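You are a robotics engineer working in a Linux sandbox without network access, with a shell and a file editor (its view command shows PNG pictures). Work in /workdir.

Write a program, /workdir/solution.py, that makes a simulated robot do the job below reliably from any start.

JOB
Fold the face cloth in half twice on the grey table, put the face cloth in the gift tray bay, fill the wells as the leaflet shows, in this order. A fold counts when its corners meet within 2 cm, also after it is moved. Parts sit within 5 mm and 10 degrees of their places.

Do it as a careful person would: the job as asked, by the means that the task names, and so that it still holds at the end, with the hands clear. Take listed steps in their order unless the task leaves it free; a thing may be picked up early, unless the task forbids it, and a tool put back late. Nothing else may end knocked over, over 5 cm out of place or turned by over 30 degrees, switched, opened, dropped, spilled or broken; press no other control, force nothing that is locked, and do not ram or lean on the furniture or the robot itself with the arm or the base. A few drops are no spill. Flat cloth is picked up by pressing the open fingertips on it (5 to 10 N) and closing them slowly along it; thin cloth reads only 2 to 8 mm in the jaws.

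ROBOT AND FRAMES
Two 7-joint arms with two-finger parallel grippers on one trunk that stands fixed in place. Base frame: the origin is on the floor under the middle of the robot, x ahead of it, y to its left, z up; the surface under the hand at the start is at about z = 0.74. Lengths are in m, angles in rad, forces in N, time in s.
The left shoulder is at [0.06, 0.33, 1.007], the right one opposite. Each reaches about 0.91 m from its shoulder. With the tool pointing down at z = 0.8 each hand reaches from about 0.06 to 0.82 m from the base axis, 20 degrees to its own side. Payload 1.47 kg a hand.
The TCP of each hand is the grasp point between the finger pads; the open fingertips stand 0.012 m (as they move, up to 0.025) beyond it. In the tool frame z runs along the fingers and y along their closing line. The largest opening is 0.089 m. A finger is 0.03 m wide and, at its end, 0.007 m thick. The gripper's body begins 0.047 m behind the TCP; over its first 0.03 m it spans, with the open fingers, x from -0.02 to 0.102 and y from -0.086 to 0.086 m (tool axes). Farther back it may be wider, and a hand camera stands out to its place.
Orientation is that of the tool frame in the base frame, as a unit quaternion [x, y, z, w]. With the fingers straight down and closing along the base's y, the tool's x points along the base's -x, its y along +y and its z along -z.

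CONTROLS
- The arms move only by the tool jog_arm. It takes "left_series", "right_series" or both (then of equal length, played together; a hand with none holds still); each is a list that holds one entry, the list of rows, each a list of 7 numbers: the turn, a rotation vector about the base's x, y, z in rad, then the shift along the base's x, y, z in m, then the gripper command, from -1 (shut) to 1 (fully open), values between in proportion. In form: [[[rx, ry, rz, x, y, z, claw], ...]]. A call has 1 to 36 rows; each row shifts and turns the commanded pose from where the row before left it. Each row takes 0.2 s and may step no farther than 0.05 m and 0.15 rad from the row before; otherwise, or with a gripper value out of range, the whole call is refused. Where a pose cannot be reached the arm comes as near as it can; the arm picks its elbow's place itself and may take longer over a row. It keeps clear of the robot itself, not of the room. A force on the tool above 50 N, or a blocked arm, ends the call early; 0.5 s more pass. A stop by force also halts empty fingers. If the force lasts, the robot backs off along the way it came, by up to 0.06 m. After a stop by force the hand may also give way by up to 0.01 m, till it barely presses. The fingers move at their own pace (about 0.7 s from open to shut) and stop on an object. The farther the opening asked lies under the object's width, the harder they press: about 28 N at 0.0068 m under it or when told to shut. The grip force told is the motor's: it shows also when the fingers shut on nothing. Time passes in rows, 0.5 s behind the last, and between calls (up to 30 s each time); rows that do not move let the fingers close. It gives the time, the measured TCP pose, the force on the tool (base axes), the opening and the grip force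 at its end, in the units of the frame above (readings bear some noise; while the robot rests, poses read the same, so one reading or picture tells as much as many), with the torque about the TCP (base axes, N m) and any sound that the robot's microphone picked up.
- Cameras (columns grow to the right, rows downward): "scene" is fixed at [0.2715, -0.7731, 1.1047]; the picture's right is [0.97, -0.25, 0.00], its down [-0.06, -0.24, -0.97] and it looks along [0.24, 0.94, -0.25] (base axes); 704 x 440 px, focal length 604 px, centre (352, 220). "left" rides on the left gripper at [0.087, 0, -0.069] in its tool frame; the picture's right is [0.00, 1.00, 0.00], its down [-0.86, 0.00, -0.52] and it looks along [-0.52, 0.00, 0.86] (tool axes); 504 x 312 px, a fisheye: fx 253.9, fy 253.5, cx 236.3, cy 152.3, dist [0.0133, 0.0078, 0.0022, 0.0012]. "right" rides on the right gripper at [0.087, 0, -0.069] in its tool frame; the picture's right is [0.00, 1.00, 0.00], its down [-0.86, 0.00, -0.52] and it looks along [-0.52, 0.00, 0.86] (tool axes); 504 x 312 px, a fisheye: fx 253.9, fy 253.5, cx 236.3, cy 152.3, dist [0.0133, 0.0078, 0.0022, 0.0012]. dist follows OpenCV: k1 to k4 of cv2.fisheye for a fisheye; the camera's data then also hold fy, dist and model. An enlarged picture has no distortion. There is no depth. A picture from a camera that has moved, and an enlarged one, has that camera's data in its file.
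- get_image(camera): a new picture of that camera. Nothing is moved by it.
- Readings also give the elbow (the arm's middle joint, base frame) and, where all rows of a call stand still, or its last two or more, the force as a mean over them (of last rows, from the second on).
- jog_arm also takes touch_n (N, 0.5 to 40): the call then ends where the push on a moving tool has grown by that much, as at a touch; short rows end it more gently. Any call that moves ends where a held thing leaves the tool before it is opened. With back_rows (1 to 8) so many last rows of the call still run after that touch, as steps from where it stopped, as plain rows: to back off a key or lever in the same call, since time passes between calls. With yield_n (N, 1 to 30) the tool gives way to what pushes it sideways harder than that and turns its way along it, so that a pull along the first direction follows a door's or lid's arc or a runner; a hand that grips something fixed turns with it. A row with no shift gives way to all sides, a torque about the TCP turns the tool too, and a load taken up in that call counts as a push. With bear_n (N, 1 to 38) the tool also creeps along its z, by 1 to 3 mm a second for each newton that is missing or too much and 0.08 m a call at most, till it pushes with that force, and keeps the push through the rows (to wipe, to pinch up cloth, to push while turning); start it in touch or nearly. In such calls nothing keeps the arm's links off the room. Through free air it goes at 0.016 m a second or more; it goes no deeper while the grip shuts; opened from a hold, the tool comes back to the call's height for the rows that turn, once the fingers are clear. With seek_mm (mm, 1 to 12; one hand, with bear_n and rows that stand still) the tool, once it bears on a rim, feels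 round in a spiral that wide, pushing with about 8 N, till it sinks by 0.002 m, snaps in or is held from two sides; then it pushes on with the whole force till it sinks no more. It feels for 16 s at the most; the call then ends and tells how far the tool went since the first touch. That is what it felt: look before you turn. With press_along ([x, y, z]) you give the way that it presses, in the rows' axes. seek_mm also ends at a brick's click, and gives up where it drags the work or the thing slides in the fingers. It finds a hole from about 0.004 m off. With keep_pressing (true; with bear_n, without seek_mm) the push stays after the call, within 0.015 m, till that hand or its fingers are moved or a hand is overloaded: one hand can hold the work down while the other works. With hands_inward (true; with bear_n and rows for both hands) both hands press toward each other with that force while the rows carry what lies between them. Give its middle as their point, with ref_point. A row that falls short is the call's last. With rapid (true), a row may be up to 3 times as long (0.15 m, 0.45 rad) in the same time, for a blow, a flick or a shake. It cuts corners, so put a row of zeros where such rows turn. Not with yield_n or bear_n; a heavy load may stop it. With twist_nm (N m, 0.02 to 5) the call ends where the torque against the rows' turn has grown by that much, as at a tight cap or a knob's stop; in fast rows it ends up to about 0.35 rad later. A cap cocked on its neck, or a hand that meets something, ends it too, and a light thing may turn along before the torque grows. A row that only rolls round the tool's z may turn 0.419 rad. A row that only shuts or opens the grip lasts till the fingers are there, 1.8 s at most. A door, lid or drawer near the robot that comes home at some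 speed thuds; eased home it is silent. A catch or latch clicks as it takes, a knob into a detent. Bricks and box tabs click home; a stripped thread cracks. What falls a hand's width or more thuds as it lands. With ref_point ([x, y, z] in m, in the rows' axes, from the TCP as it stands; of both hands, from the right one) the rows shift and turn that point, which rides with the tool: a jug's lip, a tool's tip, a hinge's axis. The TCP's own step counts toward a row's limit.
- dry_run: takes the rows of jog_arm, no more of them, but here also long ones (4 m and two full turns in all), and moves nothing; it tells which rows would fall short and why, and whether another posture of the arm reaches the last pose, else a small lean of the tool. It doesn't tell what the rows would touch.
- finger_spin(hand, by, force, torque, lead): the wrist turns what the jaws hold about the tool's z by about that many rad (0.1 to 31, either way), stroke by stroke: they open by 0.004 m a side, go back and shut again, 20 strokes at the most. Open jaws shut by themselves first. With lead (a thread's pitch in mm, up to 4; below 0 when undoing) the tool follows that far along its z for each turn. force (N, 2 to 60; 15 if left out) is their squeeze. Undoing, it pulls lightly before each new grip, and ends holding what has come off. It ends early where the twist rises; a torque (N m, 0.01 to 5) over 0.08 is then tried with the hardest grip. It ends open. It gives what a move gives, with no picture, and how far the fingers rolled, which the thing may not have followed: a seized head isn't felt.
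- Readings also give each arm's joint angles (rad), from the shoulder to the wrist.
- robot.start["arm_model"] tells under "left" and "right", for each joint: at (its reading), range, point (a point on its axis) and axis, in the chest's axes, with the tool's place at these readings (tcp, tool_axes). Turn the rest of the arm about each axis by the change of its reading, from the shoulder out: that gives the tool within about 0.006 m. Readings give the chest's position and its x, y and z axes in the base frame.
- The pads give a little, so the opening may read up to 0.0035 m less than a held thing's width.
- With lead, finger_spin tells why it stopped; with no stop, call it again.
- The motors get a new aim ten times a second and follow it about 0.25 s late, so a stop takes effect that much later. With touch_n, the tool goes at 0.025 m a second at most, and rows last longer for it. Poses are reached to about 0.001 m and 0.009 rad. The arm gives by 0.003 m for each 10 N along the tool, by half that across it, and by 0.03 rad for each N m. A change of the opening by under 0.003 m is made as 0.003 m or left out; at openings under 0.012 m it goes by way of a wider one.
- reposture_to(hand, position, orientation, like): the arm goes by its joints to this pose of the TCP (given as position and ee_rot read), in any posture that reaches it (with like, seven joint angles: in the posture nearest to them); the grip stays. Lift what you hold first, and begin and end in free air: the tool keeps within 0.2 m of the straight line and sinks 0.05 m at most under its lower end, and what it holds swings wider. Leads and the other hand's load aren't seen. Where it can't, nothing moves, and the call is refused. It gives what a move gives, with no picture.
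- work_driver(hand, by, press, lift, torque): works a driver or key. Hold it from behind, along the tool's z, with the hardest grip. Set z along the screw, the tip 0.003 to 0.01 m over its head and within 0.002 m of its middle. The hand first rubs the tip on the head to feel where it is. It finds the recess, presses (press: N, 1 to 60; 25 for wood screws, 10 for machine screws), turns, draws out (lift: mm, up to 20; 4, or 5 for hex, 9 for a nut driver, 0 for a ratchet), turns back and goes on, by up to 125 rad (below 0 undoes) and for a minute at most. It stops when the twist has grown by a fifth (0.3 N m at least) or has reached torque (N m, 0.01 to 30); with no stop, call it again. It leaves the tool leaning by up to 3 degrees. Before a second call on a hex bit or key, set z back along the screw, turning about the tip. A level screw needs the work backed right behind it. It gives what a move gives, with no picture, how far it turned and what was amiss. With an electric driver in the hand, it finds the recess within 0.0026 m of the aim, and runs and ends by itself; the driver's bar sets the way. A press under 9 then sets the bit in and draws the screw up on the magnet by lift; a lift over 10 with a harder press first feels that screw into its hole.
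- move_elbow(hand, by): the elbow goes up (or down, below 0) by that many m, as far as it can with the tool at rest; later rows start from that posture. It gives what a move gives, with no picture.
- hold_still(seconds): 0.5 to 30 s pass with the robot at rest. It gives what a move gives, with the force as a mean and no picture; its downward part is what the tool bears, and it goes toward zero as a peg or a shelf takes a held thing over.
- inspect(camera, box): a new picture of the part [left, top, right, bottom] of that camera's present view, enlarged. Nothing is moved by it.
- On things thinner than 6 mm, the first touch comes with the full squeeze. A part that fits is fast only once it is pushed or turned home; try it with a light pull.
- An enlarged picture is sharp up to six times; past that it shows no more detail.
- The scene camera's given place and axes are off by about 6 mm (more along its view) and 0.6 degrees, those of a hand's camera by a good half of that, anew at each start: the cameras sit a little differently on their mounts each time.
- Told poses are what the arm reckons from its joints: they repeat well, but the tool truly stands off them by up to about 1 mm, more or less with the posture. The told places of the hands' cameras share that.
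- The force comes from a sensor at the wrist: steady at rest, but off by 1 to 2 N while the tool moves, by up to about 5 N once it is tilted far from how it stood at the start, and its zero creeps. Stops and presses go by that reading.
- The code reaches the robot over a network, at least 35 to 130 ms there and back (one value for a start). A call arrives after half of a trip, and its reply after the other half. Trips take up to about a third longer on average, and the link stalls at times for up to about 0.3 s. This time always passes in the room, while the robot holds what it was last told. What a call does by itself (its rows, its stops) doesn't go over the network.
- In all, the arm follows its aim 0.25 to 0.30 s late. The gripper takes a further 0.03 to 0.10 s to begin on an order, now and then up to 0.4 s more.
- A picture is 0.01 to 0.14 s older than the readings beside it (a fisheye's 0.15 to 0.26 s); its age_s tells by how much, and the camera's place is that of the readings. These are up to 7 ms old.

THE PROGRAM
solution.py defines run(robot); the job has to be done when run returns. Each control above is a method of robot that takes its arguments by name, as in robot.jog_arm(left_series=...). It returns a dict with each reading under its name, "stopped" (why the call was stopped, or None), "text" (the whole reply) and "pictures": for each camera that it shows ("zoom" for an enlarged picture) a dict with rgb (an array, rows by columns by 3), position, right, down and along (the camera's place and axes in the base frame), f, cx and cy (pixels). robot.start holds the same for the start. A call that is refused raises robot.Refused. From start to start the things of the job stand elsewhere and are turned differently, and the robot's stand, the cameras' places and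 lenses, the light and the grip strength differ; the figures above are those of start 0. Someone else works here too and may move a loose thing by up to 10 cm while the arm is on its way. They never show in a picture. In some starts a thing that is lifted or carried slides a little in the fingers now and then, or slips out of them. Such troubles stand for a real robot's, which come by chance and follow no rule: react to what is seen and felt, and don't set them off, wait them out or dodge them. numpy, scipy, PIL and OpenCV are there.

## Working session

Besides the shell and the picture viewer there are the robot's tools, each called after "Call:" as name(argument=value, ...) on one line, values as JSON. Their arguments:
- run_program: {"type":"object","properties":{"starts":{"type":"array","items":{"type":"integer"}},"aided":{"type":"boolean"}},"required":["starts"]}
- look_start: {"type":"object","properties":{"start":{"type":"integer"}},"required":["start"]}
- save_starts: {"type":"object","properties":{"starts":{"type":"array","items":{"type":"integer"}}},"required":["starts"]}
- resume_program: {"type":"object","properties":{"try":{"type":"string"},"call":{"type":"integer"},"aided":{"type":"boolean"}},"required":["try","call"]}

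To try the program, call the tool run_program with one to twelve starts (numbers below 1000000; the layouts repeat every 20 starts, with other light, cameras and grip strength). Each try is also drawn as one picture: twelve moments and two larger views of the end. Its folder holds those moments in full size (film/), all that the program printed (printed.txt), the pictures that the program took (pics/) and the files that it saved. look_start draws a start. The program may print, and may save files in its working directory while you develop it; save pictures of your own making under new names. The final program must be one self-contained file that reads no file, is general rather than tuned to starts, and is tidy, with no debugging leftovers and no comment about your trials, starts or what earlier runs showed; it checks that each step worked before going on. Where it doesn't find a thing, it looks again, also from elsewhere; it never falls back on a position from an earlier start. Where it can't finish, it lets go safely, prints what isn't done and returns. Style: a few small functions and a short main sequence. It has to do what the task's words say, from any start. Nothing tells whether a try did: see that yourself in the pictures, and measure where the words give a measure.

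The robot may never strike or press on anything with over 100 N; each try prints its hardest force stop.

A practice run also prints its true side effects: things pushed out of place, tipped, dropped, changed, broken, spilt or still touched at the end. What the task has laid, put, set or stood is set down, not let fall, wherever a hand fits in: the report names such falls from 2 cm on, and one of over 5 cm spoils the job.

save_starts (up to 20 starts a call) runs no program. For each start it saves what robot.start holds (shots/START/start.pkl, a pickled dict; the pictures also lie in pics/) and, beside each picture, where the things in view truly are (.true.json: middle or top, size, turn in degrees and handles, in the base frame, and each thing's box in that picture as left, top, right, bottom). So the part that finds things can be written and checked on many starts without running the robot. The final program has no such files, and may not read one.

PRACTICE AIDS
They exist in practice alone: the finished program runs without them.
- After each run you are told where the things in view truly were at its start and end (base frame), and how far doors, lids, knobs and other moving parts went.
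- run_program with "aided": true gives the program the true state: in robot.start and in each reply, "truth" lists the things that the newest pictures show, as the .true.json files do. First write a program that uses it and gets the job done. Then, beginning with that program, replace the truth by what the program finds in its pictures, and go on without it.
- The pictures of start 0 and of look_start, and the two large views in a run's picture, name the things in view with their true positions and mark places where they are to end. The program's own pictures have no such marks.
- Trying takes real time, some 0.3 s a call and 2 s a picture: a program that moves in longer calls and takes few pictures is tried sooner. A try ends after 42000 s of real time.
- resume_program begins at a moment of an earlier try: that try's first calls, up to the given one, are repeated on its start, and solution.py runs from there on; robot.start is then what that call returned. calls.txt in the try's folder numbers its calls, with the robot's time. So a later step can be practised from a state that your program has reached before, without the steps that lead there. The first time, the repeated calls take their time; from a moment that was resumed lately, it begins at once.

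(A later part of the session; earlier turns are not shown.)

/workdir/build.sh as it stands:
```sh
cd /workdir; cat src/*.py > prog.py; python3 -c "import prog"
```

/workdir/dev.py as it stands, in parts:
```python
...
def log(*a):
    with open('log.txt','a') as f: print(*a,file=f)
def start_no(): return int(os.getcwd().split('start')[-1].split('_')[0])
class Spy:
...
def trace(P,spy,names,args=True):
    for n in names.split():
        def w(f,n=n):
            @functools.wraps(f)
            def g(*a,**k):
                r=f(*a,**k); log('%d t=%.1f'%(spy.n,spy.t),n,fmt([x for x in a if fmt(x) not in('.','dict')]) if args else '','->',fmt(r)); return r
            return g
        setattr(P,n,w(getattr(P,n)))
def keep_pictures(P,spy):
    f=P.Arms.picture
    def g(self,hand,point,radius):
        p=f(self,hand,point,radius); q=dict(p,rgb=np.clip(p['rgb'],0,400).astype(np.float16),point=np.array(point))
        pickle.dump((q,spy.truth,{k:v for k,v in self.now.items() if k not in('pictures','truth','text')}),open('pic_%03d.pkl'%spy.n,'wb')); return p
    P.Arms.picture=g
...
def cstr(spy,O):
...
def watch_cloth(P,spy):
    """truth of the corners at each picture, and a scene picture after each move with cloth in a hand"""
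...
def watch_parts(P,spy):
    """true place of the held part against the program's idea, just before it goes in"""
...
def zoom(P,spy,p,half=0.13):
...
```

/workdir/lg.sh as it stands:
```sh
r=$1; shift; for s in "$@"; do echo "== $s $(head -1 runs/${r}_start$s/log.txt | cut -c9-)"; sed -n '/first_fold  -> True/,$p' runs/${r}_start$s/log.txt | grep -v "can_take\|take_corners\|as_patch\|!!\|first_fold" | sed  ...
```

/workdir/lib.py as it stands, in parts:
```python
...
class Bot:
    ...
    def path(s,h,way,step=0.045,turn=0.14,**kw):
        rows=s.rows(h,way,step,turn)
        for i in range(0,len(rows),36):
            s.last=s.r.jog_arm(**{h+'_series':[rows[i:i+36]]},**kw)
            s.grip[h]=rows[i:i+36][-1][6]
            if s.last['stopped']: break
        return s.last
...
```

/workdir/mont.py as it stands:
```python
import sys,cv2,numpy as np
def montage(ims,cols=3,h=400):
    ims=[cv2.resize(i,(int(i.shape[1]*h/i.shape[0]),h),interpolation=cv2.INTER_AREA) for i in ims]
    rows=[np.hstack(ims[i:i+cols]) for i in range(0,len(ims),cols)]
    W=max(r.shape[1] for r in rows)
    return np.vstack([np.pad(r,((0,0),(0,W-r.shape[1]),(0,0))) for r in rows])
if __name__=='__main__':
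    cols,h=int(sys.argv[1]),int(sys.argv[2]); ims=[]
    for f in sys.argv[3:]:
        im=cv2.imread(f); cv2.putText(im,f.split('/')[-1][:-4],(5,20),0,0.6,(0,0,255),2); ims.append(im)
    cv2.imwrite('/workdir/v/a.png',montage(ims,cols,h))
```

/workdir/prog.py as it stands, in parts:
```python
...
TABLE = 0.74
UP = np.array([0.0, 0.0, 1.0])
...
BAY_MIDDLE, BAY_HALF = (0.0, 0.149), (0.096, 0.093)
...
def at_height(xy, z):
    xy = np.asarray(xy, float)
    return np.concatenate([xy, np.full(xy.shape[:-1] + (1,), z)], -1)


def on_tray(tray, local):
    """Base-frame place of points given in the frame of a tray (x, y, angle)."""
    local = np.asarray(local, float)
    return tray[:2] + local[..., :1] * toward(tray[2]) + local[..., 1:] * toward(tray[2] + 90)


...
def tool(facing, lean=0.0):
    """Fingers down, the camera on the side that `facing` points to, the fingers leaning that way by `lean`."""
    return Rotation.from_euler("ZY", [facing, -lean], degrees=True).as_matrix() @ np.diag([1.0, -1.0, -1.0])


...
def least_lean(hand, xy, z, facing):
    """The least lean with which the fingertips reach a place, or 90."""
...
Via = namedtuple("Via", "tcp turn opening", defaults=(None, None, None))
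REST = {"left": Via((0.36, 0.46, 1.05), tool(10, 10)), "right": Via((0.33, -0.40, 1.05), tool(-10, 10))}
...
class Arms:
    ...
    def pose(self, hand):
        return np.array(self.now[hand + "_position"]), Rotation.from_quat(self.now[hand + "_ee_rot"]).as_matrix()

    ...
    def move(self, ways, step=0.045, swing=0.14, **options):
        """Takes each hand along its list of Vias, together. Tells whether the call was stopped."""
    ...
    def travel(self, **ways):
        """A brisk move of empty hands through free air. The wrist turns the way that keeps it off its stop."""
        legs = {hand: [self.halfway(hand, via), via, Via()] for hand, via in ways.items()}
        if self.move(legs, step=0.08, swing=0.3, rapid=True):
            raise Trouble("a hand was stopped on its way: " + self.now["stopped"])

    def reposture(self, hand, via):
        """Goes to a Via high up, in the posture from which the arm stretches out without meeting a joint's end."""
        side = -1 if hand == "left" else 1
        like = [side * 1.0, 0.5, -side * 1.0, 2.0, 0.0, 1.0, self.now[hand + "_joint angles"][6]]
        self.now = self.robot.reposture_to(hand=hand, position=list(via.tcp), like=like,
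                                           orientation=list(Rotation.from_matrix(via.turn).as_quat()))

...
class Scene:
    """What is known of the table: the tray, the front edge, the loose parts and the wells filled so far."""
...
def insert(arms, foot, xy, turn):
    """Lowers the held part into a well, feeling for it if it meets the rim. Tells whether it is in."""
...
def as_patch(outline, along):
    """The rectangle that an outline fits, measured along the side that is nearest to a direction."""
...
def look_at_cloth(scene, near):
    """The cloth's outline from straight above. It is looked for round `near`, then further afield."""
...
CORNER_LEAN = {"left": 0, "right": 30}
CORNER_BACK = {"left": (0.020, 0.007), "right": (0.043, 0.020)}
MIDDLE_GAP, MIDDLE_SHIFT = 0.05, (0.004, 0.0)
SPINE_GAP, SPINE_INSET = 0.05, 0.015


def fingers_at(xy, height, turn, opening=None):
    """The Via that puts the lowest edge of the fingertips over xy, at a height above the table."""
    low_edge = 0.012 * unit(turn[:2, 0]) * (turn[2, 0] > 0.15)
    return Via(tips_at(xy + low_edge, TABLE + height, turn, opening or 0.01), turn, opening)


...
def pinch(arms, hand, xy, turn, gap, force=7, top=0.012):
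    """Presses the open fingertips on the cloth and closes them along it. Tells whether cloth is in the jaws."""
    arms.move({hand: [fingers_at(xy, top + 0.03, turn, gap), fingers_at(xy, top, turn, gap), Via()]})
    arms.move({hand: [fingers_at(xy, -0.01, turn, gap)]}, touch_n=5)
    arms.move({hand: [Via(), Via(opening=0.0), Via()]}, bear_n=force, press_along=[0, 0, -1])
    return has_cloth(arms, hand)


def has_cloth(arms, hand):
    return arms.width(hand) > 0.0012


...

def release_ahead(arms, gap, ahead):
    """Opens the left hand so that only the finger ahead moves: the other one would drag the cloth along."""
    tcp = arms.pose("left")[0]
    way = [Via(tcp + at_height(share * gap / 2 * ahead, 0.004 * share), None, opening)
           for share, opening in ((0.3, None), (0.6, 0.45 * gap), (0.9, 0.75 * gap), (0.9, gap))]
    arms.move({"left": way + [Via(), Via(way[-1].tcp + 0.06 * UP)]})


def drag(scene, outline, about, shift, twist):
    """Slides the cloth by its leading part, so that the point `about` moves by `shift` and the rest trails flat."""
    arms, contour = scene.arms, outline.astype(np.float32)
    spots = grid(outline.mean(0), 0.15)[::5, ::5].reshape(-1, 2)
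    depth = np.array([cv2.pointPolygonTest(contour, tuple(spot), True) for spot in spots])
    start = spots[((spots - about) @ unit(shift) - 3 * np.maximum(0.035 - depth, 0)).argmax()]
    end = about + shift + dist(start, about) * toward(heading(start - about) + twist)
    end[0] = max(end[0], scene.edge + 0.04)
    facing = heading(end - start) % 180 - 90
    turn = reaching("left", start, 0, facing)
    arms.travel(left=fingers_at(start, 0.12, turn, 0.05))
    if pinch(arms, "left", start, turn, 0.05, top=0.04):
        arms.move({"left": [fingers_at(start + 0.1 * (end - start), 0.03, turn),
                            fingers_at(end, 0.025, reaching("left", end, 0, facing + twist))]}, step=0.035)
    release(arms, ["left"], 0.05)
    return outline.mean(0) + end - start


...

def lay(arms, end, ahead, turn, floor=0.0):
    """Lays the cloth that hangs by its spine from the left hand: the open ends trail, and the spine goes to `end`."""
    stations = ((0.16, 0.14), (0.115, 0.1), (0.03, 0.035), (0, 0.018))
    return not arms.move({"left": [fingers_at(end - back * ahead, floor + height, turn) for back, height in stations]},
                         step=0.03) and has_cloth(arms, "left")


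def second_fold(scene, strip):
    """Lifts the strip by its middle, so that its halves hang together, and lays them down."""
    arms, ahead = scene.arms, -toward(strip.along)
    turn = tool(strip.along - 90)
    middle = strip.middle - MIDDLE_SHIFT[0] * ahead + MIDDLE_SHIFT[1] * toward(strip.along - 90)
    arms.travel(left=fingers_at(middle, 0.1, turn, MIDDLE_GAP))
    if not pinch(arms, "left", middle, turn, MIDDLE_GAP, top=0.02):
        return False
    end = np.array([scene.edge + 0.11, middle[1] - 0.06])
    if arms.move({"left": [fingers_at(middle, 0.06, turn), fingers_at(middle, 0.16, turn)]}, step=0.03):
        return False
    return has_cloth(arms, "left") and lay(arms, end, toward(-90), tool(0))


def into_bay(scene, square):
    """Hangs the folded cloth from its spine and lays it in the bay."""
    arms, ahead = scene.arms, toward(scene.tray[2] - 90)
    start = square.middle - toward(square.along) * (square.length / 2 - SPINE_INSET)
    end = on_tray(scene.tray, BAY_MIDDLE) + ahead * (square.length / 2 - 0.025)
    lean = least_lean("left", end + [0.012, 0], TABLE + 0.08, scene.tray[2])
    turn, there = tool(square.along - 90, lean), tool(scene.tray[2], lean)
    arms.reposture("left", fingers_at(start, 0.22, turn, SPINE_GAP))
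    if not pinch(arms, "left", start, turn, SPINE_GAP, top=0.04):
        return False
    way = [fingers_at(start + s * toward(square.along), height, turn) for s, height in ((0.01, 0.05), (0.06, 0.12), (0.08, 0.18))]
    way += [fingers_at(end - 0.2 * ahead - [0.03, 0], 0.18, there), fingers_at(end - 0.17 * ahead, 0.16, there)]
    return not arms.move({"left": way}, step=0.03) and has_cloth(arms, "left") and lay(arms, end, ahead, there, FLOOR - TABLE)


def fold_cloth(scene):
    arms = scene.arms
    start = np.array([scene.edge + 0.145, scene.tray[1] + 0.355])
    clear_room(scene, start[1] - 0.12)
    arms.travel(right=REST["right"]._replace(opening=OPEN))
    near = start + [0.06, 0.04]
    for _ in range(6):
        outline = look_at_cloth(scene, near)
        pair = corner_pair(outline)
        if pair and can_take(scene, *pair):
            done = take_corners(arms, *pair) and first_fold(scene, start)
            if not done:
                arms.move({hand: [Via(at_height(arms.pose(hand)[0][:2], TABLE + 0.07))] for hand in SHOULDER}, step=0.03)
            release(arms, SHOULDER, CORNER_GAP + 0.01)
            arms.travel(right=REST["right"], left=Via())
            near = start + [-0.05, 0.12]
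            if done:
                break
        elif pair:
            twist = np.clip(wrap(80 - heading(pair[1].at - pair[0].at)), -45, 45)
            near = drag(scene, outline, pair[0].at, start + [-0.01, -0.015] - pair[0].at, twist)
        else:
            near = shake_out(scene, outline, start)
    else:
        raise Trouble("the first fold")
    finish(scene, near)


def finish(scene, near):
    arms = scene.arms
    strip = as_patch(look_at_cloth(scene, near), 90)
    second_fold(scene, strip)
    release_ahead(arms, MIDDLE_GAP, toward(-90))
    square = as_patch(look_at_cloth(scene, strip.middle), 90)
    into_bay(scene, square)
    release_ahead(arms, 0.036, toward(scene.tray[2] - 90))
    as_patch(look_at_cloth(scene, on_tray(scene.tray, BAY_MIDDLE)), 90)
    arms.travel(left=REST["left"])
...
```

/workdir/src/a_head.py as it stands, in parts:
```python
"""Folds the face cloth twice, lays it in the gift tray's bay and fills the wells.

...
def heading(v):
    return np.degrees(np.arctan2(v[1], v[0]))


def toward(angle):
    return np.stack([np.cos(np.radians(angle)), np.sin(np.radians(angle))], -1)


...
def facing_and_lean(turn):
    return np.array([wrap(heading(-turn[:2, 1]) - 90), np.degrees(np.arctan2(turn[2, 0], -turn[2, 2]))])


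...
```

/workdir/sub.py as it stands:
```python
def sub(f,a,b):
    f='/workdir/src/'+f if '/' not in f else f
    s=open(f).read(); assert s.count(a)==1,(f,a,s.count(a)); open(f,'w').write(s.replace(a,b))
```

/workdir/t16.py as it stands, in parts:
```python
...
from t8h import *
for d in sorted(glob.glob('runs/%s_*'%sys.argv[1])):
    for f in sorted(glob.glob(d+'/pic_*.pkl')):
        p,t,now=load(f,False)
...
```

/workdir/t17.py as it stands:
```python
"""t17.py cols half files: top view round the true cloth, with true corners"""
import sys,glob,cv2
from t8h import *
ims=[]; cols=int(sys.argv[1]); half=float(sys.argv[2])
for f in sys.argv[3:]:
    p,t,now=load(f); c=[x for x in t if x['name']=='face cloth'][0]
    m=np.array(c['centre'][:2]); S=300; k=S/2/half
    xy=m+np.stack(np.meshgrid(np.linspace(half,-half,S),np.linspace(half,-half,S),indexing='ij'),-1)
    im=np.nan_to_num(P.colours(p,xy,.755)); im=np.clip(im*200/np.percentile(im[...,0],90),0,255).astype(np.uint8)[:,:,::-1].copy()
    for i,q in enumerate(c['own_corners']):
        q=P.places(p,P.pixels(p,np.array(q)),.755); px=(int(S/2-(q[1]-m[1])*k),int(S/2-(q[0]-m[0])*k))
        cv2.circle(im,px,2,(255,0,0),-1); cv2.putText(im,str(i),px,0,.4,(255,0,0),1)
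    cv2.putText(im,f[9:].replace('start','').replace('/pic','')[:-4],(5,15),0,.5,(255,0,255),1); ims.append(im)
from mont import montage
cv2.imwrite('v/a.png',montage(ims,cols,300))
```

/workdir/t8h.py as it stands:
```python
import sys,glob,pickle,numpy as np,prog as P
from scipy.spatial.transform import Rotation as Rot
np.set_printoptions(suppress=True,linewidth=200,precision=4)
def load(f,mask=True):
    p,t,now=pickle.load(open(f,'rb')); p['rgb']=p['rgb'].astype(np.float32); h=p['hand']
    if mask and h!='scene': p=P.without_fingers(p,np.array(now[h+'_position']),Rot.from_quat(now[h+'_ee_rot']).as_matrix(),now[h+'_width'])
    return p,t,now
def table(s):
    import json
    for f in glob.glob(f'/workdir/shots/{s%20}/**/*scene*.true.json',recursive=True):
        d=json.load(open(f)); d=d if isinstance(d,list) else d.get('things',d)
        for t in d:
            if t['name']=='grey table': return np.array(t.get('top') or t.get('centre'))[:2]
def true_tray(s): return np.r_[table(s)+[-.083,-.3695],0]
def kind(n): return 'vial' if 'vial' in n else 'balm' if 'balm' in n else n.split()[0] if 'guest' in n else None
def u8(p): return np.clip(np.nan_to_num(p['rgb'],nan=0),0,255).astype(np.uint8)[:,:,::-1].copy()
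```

```bash
cd /workdir
grep -B8 -A3 "first_fold" runs/017_start6/log.txt | cut -c1-150; ls runs/017_start6/sc* runs/017_start9/sc* | tr '\n' ' ' | sed 's/runs.017_start//g'; python3 mont.py 3 400 runs/017_start9/sc_0{76,80,85}.jpg runs/017_start6/sc_0{68,72,77}.jpg
```

```text
57 t=82.0 take_corners  -> True
   mv 59 t84.6 l w4.9 tip[-199  192  287] r w3.5 tip[-188   -7  301] | -257,238,57 -213,-28,41 -204,-26,288 -200,198,286 open 0.20 top 302 
   mv 61 t86.9 l w4.9 tip[-198  221  287] | -208,262,54 -206,-6,39 -205,-23,287 -200,227,286 open 0.14 top 300 STOP
   mv 63 t90.4 l w4.9 tip[-413  215   85] r w3.5 tip[-404   -7   92] | -240,259,3 -220,-16,3 -422,-28,86 -414,221,84 open 0.72 top 97 
   mv 65 t92.0 l w4.9 tip[-329  207   94] r w3.5 tip[-329   -7   98] | -242,259,3 -219,-16,3 -347,-28,93 -330,213,92 open 0.56 top 108 
   pic 66 left -242,259,3 -219,-16,3 -347,-28,93 -330,213,92 open 0.56 top 108
   pic 67 right -242,259,3 -219,-16,3 -347,-28,93 -330,213,92 open 0.56 top 108
   mv 69 t94.0 l w4.9 tip[-262  242   12] r w3.8 tip[-248   17   24] | -236,261,4 -218,-14,3 -264,-6,16 -264,247,11 open 0.51 top 27 
69 t=94.0 first_fold  -> True
   pic 73 left -236,260,4 -219,-15,3 -224,-10,11 -244,261,9 open 0.51 top 19
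73 t=100.8 as_patch  -> ([0.516  0.4287],94.1015,0.2836,0.1372,0.9699)
   mv 79 t108.7 l w8.4 tip[-254   12    7] | -230,246,4 -222,-5,3 -220,3,8 -236,247,10 open 0.48 top 21 
6/sc_027.jpg 6/sc_029.jpg 6/sc_031.jpg 6/sc_040.jpg 6/sc_042.jpg 6/sc_052.jpg 6/sc_057.jpg 6/sc_059.jpg 6/sc_061.jpg 6/sc_063.jpg 6/sc_065.jpg 6/sc_069.jpg 6/sc_074.jpg 6/sc_079.jpg 6/sc_081.jpg 6/sc_086.jpg 6/sc_091.jpg 6/sc_093.jpg 6/sc_095.jpg 6/sc_097.jpg 6/sc_102.jpg 9/sc_027.jpg 9/sc_029.jpg 9/sc_031.jpg 9/sc_038.jpg 9/sc_040.jpg 9/sc_042.jpg 9/sc_051.jpg 9/sc_053.jpg 9/sc_063.jpg 9/sc_068.jpg 9/sc_070.jpg 9/sc_072.jpg 9/sc_074.jpg 9/sc_076.jpg 9/sc_080.jpg 9/sc_085.jpg 9/sc_090.jpg 9/sc_092.jpg 9/sc_097.jpg 9/sc_102.jpg 9/sc_104.jpg 9/sc_106.jpg 9/sc_111.jpg [ WARN:0@0.012] global loadsave.cpp:275 findDecoder imread_('runs/017_start6/sc_068.jpg'): can't open/read file: check file path/integrity
[ WARN:0@0.012] global loadsave.cpp:275 findDecoder imread_('runs/017_start6/sc_072.jpg'): can't open/read file: check file path/integrity
[ WARN:0@0.012] global loadsave.cpp:275 findDecoder imread_('runs/017_start6/sc_077.jpg'): can't open/read file: check file path/integrity
Traceback (most recent call last):
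  File "/workdir/mont.py", line 11, in <module>
    cv2.imwrite('/workdir/v/a.png',montage(ims,cols,h))
                                   ~~~~~~~^^^^^^^^^^^^
  File "/workdir/mont.py", line 3, in montage
    ims=[cv2.resize(i,(int(i.shape[1]*h/i.shape[0]),h),interpolation=cv2.INTER_AREA) for i in ims]
                           ^^^^^^^
AttributeError: 'NoneType' object has no attribute 'shape'
```

View /workdir/v/a.png

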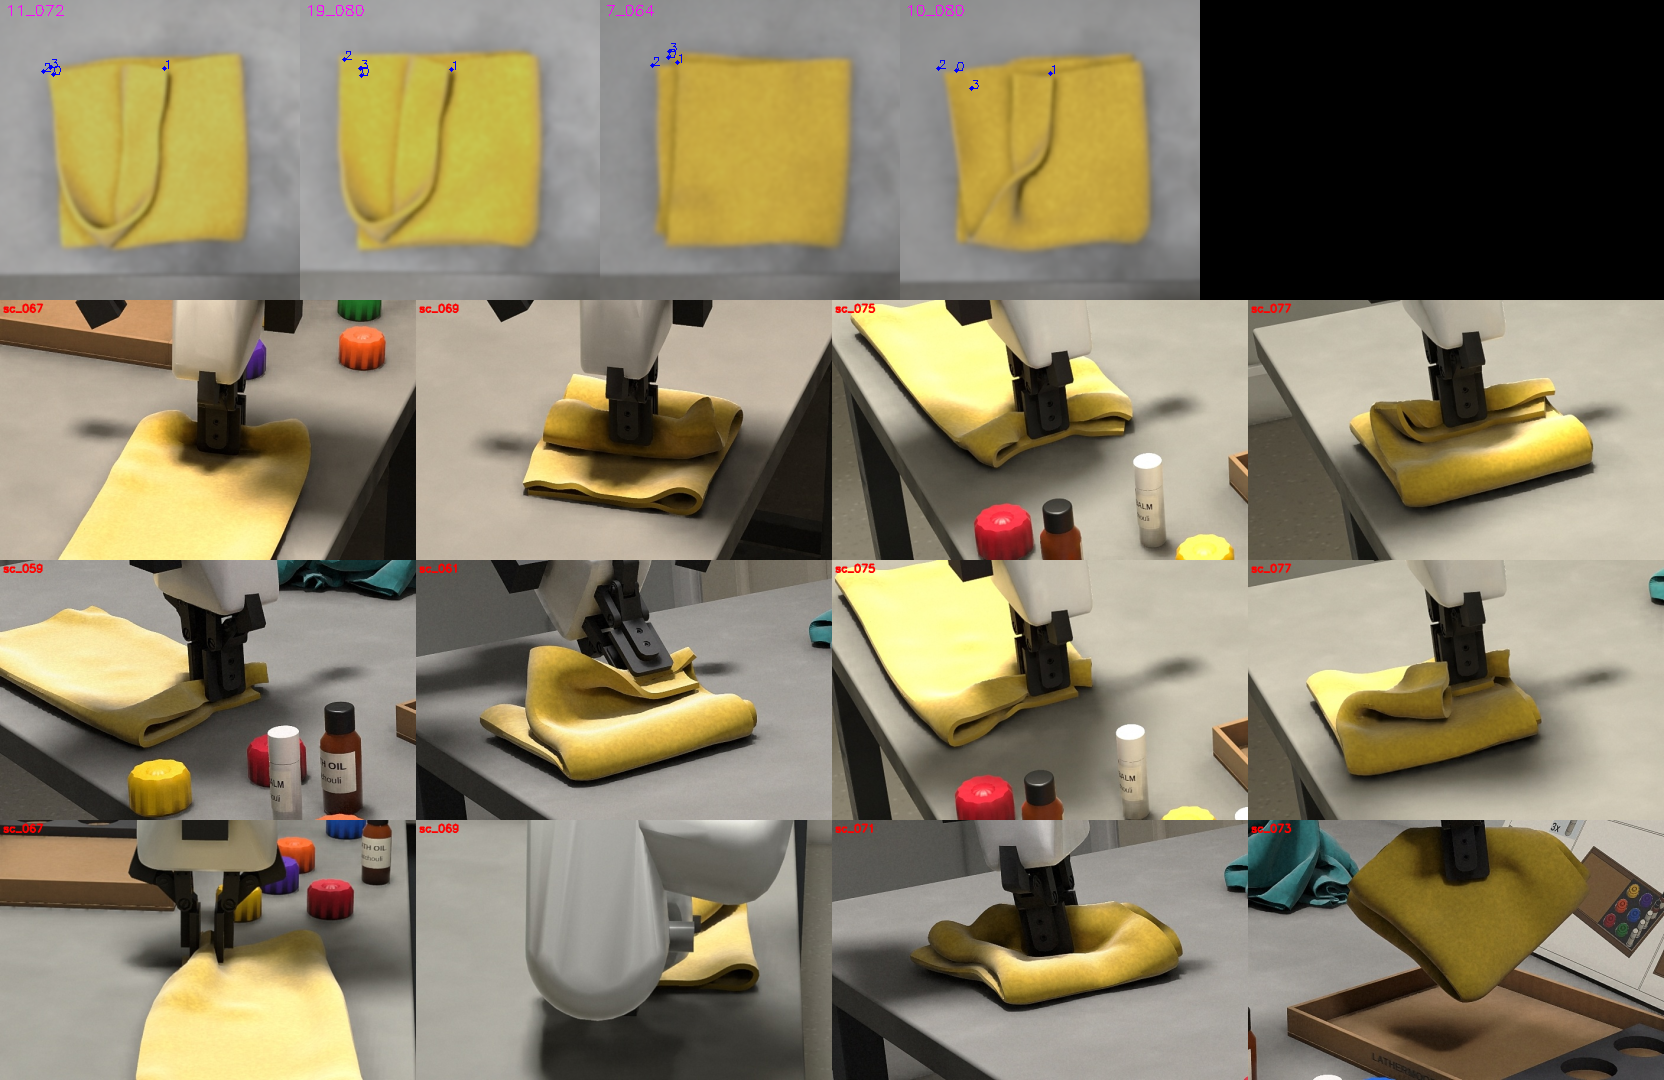

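```bash
cd /workdir && python3 mont.py 3 330 runs/017_start9/sc_0{76,80,85}.jpg runs/017_start6/sc_0{65,69,74}.jpg && echo ok
```

```text
ok
```

View /workdir/v/a.png

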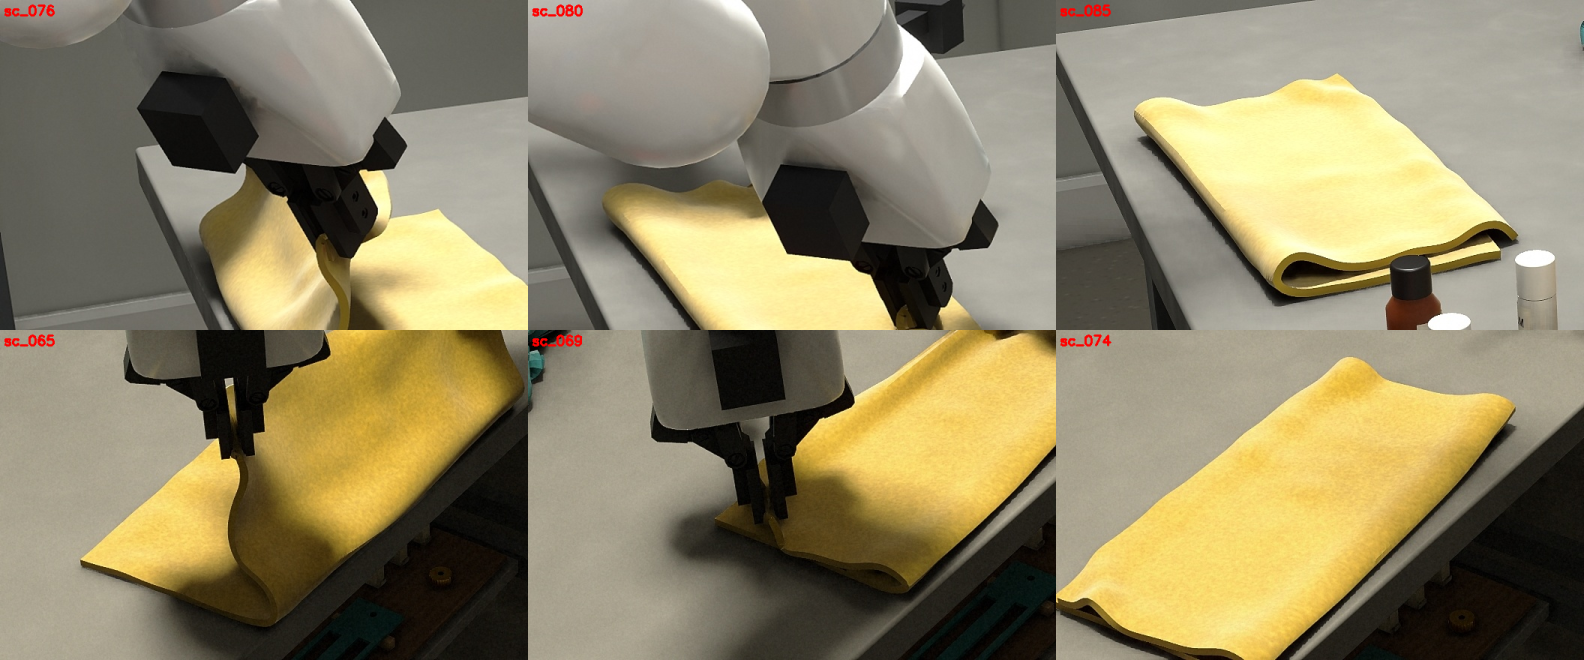

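```bash
cd /workdir && grep -m1 "left_series.*right_series" runs/018_start23/texts.txt | cut -c1-600; cat > t18.py <<'EOF'
import glob,re,sys
from t8h import *
rows=[]
for d in sorted(sum([glob.glob('runs/%s_*'%r) for r in sys.argv[1:]],[])):
    L=open(d+'/log.txt').read(); m=re.search(r'(\d+) t=[\d.]+ first_fold\s+-> True',L)
    if not m: continue
    n=int(m.group(1)); s=int(d.split('start')[1]); O=table(s)
    line=[l for l in open(d+'/texts.txt') if l.startswith('%d '%n)][0]
    g=lambda k:np.array(eval(re.search(k+r': (\[.*?\]|[\d.]+)',line).group(1)))
    pics=sorted(glob.glob(d+'/pic_*.pkl')); after=[f for f in pics if int(f[-7:-4])>n][0]; before=[f for f in pics if int(f[-7:-4])<n][-1]
    C=lambda f:np.array([x for x in pickle.load(open(f,'rb'))[1] if x['name']=='face cloth'][0]['own_corners'])
    c=C(after); b=C(before); now=pickle.load(open(before,'rb'))[2]
    a=P.heading(c[0]-c[1]); R=np.array([P.toward(a-90),P.toward(a)]); out=[]
    for h,B,T in(('right',1,2),('left',0,3)):
        t=Rot.from_quat(now[h+'_ee_rot']).as_matrix(); lean=P.facing_and_lean(t)[1]
        tcp=g(h+'_position'); tip=np.array(now[h+'_position'])+t[:,2]*.0245
        out.append('%s lean %2d tcp-B %4d %4d  hang %s  T-B %3d %3d z%2d w%.1f'%(h[0],lean,*(R@(tcp[:2]-b[B,:2])*1000),'%3d %3d %3d'%tuple((b[T]-tip)*1000),*(R@(c[T,:2]-c[B,:2])*1000),(c[T,2]-.74)*1000,g(h+'_width')*1000))
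    print(d[5:].replace('_start',' ').ljust(7),' | '.join(out),'a%d'%a)
EOF
python3 t18.py 016 017 018
```

```text
1 jog_arm real 7.0 {'left_series': 13, 'right_series': 13, 'rapid': True} time: 3.3 | left_position: [0.3594, 0.4592, 1.0503] | left_ft_force: [-0.1, 0.2, 0.0] | left_width: 0.0888 | left_gripper_force: 0.1 | right_position: [0.4583, -0.0643, 1.0557] | right_ft_force: [0.0, 0.2, 0.0] | right_width: 0.0888 | right_gripper_force: 0.1
016 0   r lean 30 tcp-B  -36   19  hang -17 -20  -7  T-B  -3   1 z 9 w4.0 | l lean 15 tcp-B  -20  -19  hang  -1   2   6  T-B   0  -2 z16 w4.8 a94
016 10  r lean 30 tcp-B  -37   14  hang -14 -14  -7  T-B   0   1 z10 w4.2 | l lean 14 tcp-B  -21  -19  hang   4   3  -4  T-B -13 -11 z 8 w4.9 a92
016 11  r lean 30 tcp-B  -36   17  hang -14 -14  -5  T-B  -4   4 z10 w4.0 | l lean 14 tcp-B  -24  -16  hang  -2   3  -1  T-B   2   0 z 8 w4.8 a95
016 16  r lean 30 tcp-B  -36   15  hang -13 -12  -6  T-B  -1   5 z 9 w3.6 | l lean 14 tcp-B  -19  -19  hang   0   3   0  T-B  -6  -2 z 9 w6.4 a93
016 19  r lean 30 tcp-B  -39   18  hang -13 -13  -6  T-B   0   6 z10 w3.6 | l lean 14 tcp-B  -16  -18  hang   0   3   4  T-B   2  -4 z15 w6.0 a93
016 3   r lean 29 tcp-B  -39   12  hang -14 -16  -4  T-B  -2   3 z 9 w4.0 | l lean 14 tcp-B  -23  -17  hang  -3   4   8  T-B  -2   0 z15 w5.5 a91
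016 5   r lean 29 tcp-B  -37   17  hang -16 -18  -4  T-B  -4   0 z10 w4.1 | l lean 14 tcp-B  -19  -18  hang  -1   2   2  T-B   1  -5 z14 w5.4 a93
016 7   r lean 29 tcp-B  -37   12  hang -13 -12  -7  T-B  -2   1 z10 w3.6 | l lean 14 tcp-B  -20  -18  hang  -1   2   5  T-B   1  -3 z14 w5.1 a88
016 8   r lean 29 tcp-B  -36   18  hang -15 -19  -6  T-B   4   0 z 7 w4.0 | l lean 15 tcp-B  -21  -22  hang   5   9  -8  T-B   2  -6 z 9 w4.4 a93
017 1   r lean 30 tcp-B  -35   21  hang -13 -13  -6  T-B  12  15 z 3 w3.9 | l lean 14 tcp-B  -21  -12  hang   1   2  -1  T-B  -5   5 z 8 w6.3 a93
017 10  r lean 29 tcp-B  -34   26  hang -15 -19  -4  T-B  10  10 z 3 w4.2 | l lean 15 tcp-B  -21  -13  hang   0   2   0  T-B  -3   2 z12 w6.5 a92
017 11  r lean 30 tcp-B  -34   22  hang -14 -14  -5  T-B  10  11 z 4 w4.0 | l lean 15 tcp-B  -21   -9  hang   0   1  -1  T-B  -2   6 z 8 w4.4 a93
017 12  r lean 30 tcp-B  -34   22  hang -14 -14  -5  T-B  13  14 z 3 w4.0 | l lean 15 tcp-B  -19  -10  hang  -2   3  -2  T-B   0   7 z 9 w4.7 a91
017 16  r lean 30 tcp-B  -31   20  hang -16 -16  -6  T-B   2   7 z 9 w3.6 | l lean 15 tcp-B  -14   -8  hang  -2   3  10  T-B  -1   1 z17 w3.6 a93
017 19  r lean 29 tcp-B  -36   24  hang -16 -18  -7  T-B  10   9 z 3 w3.9 | l lean 14 tcp-B  -17  -12  hang   0   1   5  T-B   0   0 z15 w5.2 a88
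017 3   r lean 29 tcp-B  -40   22  hang -13 -15  -3  T-B  -4  10 z 9 w3.5 | l lean 14 tcp-B  -20  -14  hang   4  11 -11  T-B -14   2 z 9 w4.0 a87
017 5   r lean 29 tcp-B  -37   20  hang -14 -15  -5  T-B   8  14 z 3 w4.1 | l lean 14 tcp-B  -18   -8  hang  -2   3   1  T-B  -2   8 z13 w5.4 a91Traceback (most recent call last):
  File "/workdir/t18.py", line 16, in <module>
    tcp=g(h+'_position'); tip=np.array(now[h+'_position'])+t[:,2]*.0245
  File "/workdir/t18.py", line 9, in <lambda>
    g=lambda k:np.array(eval(re.search(k+r': (\[.*?\]|[\d.]+)',line).group(1)))
                             ^^^^^^^^^^^^^^^^^^^^^^^^^^^^^^^^^^^^^^^^^^^^^
AttributeError: 'NoneType' object has no attribute 'group'
```

```bash
cd /workdir && sed -i "s/    line=\[l for l in open(d+'\/texts.txt') if l.startswith('%d '%n)\]\[0\]/    line=[l for l in open(d+'\/texts.txt') if int(l.split()[0])<=n and 'jog_arm' in l][-1]/" t18.py && python3 t18.py 017 018 | tail -16
```

```text
017 6   r lean 30 tcp-B  -36   24  hang -18 -21  -4  T-B  -4   5 z11 w3.8 | l lean 14 tcp-B  -21  -15  hang  -1   5  -1  T-B  -7   1 z 9 w4.9 a93
017 7   r lean 30 tcp-B  -34   23  hang -17 -17  -7  T-B   9   9 z 4 w4.0 | l lean 14 tcp-B  -20  -14  hang   0   1   4  T-B   3   1 z16 w6.5 a90
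017 8   r lean 30 tcp-B  -34   23  hang -13 -14  -5  T-B  19  15 z 3 w4.0 | l lean 14 tcp-B  -20  -11  hang   4   8  -8  T-B   0   7 z10 w4.4 a93
017 9   r lean 29 tcp-B  -34   22  hang -13 -14  -6  T-B  14  16 z 3 w4.1 | l lean 14 tcp-B  -20  -12  hang  -3   5   6  T-B   1  10 z15 w5.6 a93
018 21  r lean 29 tcp-B  -42   23  hang -15 -19  -5  T-B   1   6 z10 w4.0 | l lean 14 tcp-B  -24  -16  hang   1   4  -4  T-B  -9   0 z 9 w6.5 a93
018 23  r lean 29 tcp-B  -43   22  hang -17 -18  -5  T-B  -1   8 z11 w3.6 | l lean 14 tcp-B  -17  -13  hang   0   4   0  T-B  -4   2 z 9 w6.0 a90
018 25  r lean 29 tcp-B  -46   20  hang -14 -17  -5  T-B   6   8 z 7 w4.1 | l lean 14 tcp-B  -22  -15  hang   4   7  -9  T-B  -6   0 z 9 w4.3 a90
018 26  r lean 30 tcp-B  -43   20  hang -13 -14  -4  T-B  11  13 z 3 w4.0 | l lean 14 tcp-B  -20  -11  hang   4   6  -7  T-B   0   4 z10 w4.4 a91
018 28  r lean 29 tcp-B  -40   21  hang -15 -13  -7  T-B  13  15 z 3 w4.0 | l lean 14 tcp-B  -17  -10  hang   0   2   6  T-B   0   6 z14 w5.3 a93
018 29  r lean 29 tcp-B  -41   24  hang -14 -14  -5  T-B  12   9 z 3 w3.9 | l lean 14 tcp-B  -20  -12  hang   5   9  -8  T-B   1   2 z10 w4.4 a95
018 30  r lean 30 tcp-B  -43   20  hang -13 -13  -5  T-B  10  11 z 3 w3.9 | l lean 14 tcp-B  -22  -11  hang   6   7  -7  T-B   1   2 z 9 w4.4 a93
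018 31  r lean 30 tcp-B  -42   20  hang -14 -15  -7  T-B   5  10 z 7 w3.9 | l lean 14 tcp-B  -17   -6  hang  -1   1   9  T-B   0   5 z16 w4.7 a90
018 32  r lean 30 tcp-B  -43   24  hang -16 -16  -6  T-B   6  10 z 5 w4.0 | l lean 14 tcp-B  -20  -12  hang  -1   3   0  T-B  -3   6 z11 w6.3 a92
018 36  r lean 29 tcp-B  -43   25  hang -16 -20  -5  T-B  13   8 z 3 w3.9 | l lean 14 tcp-B  -19  -16  hang  -1   3   5  T-B   0  -2 z14 w5.9 a92
018 39  r lean 29 tcp-B  -42   23  hang -17 -17  -5  T-B  12   8 z 5 w3.9 | l lean 14 tcp-B  -21  -16  hang   6   8  -8  T-B   0   3 z10 w4.3 a90
018 47  r lean 29 tcp-B  -42   22  hang -14 -14  -6  T-B  10  12 z 3 w4.0 | l lean 14 tcp-B  -21  -11  hang  -2   3  -2  T-B  -2   4 z 9 w4.8 a93
```

```bash
cd /workdir
f() { ls runs/018_start$1/pic_*.pkl | tail -$2 | head -1; }; python3 t17.py 6 0.11 $(for s in 23 25 28 39 36 26; do f $s 3; done) $(for s in 23 25 28 39 36 26; do f $s 1; done)
```

```text
(no output)
```

View /workdir/v/a.png

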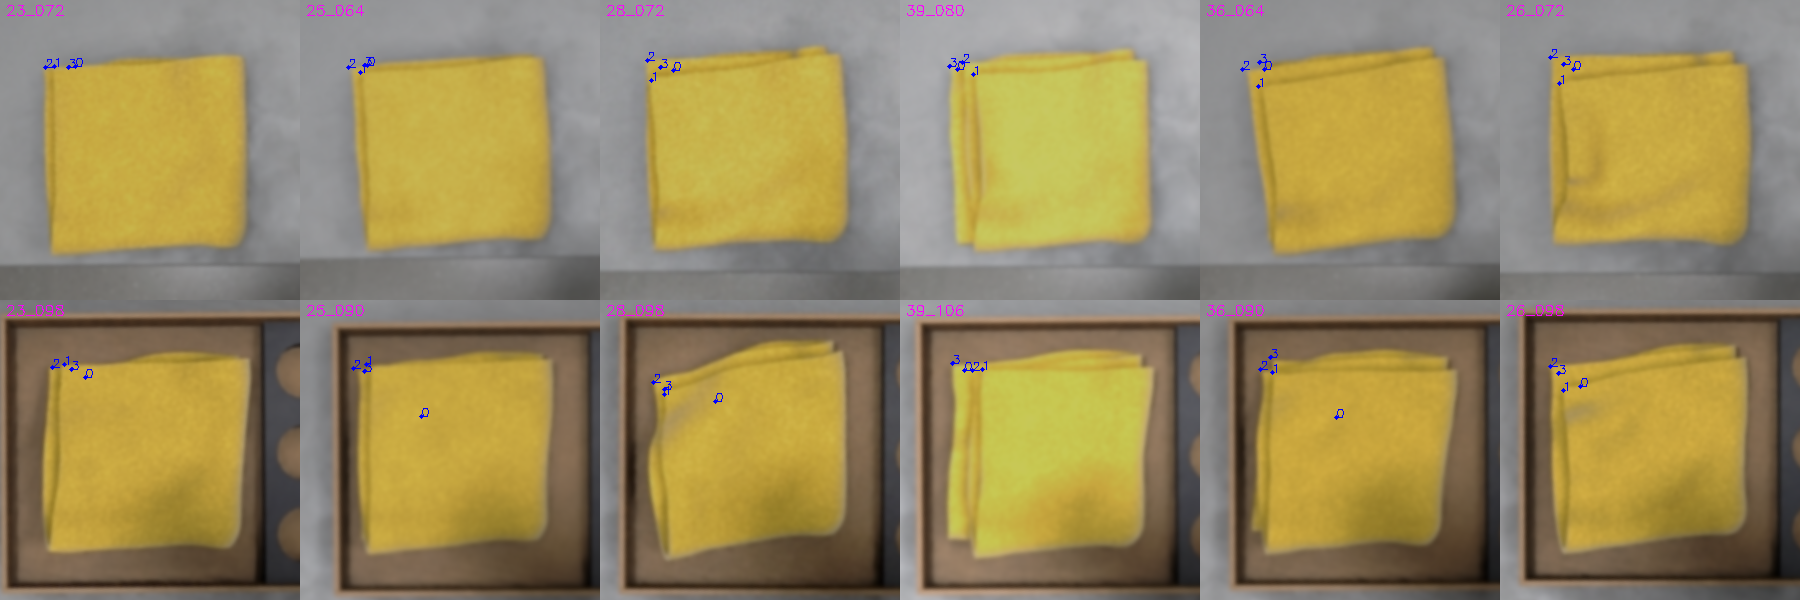

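```bash
cd /workdir && python3 - <<'EOF'
from sub import sub
s=open('src/f_cloth.py').read()
a=s.index('def lay(arms'); b=s.index('def fold_cloth(')
s=s[:a]+'''def second_fold(scene, strip):
    """Pinches the strip's right end in its middle and turns it over onto the left end."""
    arms, ahead, turn = scene.arms, toward(strip.along), tool(strip.along - 90)
    start = strip.middle - ahead * (strip.length / 2 - END_INSET)
    end = strip.middle + ahead * (strip.length / 2 - END_BACK[0]) + END_BACK[1] * toward(strip.along - 90)
    arms.travel(left=fingers_at(start, 0.1, turn, END_GAP))
    done = pinch(arms, "left", start, turn, END_GAP)
    if done:
        arc = [fingers_at(start + (end - start) * (2 * s + 1 - np.cos(np.pi * s)) / 4,
                          0.008 + 0.08 * np.sin(np.pi * s) + 0.02 * s, turn) for s in np.arange(1, 11) / 10]
        done = not arms.move({"left": arc}, step=0.035) and has_cloth(arms, "left")
    tcp = arms.pose("left")[0]
    way = [Via(tcp + at_height(shift * ahead, 0), None, opening)  # the rear finger stays: it would drag the end back
           for shift, opening in ((0.009, None), (0.018, 0.027), (0.027, 0.045), (0.027, 0.06))]
    arms.move({"left": way + [Via(), Via(way[-1].tcp + 0.06 * UP)]}, step=0.02)
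    return done


def spread_fingers(arms, away):
    """Presses the pinch down and opens it with one finger staying put, so that the layers under that one can't shift."""
    tcp, width = arms.pose("left")[0], arms.width("left")
    way = [Via(tcp + at_height((gap - width) / 2 * away, 0), None, gap) for gap in np.linspace(0.026, STACK_GAP, 7)]
    arms.move({"left": [Via(), *way, Via()]}, bear_n=4, press_along=[0, 0, -1])
    arms.move({"left": [Via(arms.pose("left")[0] + 0.06 * UP)]})


def into_bay(scene, square):
    """Takes all four layers behind their corners, which holds these together, and lays the cloth in the bay."""
    arms, diagonal = scene.arms, toward(square.along - 45)
    corner = square.middle + (toward(square.along) * square.length + toward(square.along - 90) * square.width) / 2
    start = corner - diagonal * (STACK_INSET + STACK_GAP / 2)
    end, ahead = on_tray(scene.tray, np.add(BAY_MIDDLE, STACK_PLACE)), toward(scene.tray[2] + 45)
    lean = least_lean("left", end - 0.06 * ahead + 0.012 * toward(scene.tray[2] - 45), TABLE + 0.12, scene.tray[2] - 45)
    turn, there = tool(square.along - 135, lean), tool(scene.tray[2] - 45, lean)
    arms.reposture("left", fingers_at(start, 0.22, turn, STACK_GAP))
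    if not pinch(arms, "left", start, turn, STACK_GAP, 8, 0.03):
        return False
    way = [fingers_at(start - back * diagonal, height, turn) for back, height in ((0, 0.04), (0.02, 0.1), (0.03, 0.15))]
    way += [fingers_at(end + [-0.03, 0.16], 0.15, there), fingers_at(end - 0.05 * ahead, 0.14, there)]
    arms.move({"left": way}, step=0.03)
    for part in LAY:
        arms.move({"left": [fingers_at(end + s * ahead, h, Rotation.from_rotvec(np.radians(r) * at_height(toward(scene.tray[2] - 45), 0)).as_matrix() @ there) for s, h, r in part]}, step=0.025)
    arms.move({"left": [fingers_at(end, -0.005, there)]}, touch_n=4)
    spread_fingers(arms, -ahead)
    return True


'''+s[b:]
a=s.index('def release_ahead('); b=s.index('def drag(')
s=s[:a]+s[b:]
s=s.replace('''MIDDLE_GAP, MIDDLE_SHIFT = 0.05, (0.004, 0.0)
SPINE_GAP, SPINE_INSET = 0.05, 0.015
''','''END_INSET, END_GAP, END_BACK = 0.028, 0.042, (0.072, 0.0045)
STACK_INSET, STACK_GAP, STACK_PLACE = 0.034, 0.086, (0.029, 0.032)
''')
s=s.replace('CORNER_BACK = {"left": (0.020, 0.007), "right": (0.043, 0.020)}','CORNER_BACK = {"left": (0.024, 0.007), "right": (0.046, 0.020)}')
s=s[:s.index('def finish(')]
open('src/f_cloth.py','w').write(s)
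EOF
sh build.sh
cat > solution.py <<'EOF'
import sys; sys.path.insert(0,'/workdir')
import prog as P, dev
from dev import *
from prog import *
P1=(.034,[[(-.04,.11,0),(-.005,.075,0),(.02,.054,0)],[(.012,.04,0),(0,.028,0)]])
P2=(.034,[[(-.04,.11,10),(-.005,.075,25),(.012,.052,25)],[(.006,.038,25),(0,.028,15)],[(0,.026,0)]])
P3=(.026,P1[1])
P4=(.034,[[(-.035,.11,0),(.005,.075,0),(.032,.052,0)],[(.025,.038,0),(.012,.03,0),(0,.026,0)]])
V={3:P1,5:P2,1:P3,8:P4,11:P1,19:P2,7:P3,10:P4,12:P1,16:P2,6:P3,9:P4}
def run(robot):
    spy=Spy(robot); s=start_no(); keep_pictures(P,spy); watch_cloth(P,spy); watch_parts(P,spy)
    trace(P,spy,'can_take take_corners first_fold shake_out as_patch',args=False)
    v=V[s%20]; log('variant P%d'%([P1,P2,P3,P4].index(v)+1)); P.STACK_INSET,P.LAY=v
    if v is P3: P.STACK_PLACE=(.034,.037)
    P.REST['right']=Via((0.47,-0.45,1.12),tool(-10,10))
    def finish(scene,near):
        arms=scene.arms
        def look(near):
            o=look_at_cloth(scene,near); p=P.as_patch(o,90); log('   pic',spy.n,cstr(spy,spy.O)); return p
        def close(p):
            c=p.middle+(toward(p.along)*p.length+toward(p.along-90)*p.width)/2
            arms.look('left',at_height(c-.02,.76),-20,0.2,0.09,30,0)
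        strip=look(near)
        second_fold(scene,strip)
        square=look(strip.middle); close(square); spy.on=True
        into_bay(scene,square); spy.on=False
        p=look(on_tray(scene.tray,BAY_MIDDLE)); log('bay off',np.round((p.middle-on_tray(scene.tray,BAY_MIDDLE))*1000)); close(p); zoom(P,spy,at_height(p.middle,.76))
    P.finish=finish
    arms=P.Arms(spy); scene=P.Scene(arms)
    P.fold_cloth(scene)
EOF
python3 -c "import solution"
```

```text
(no output)
```

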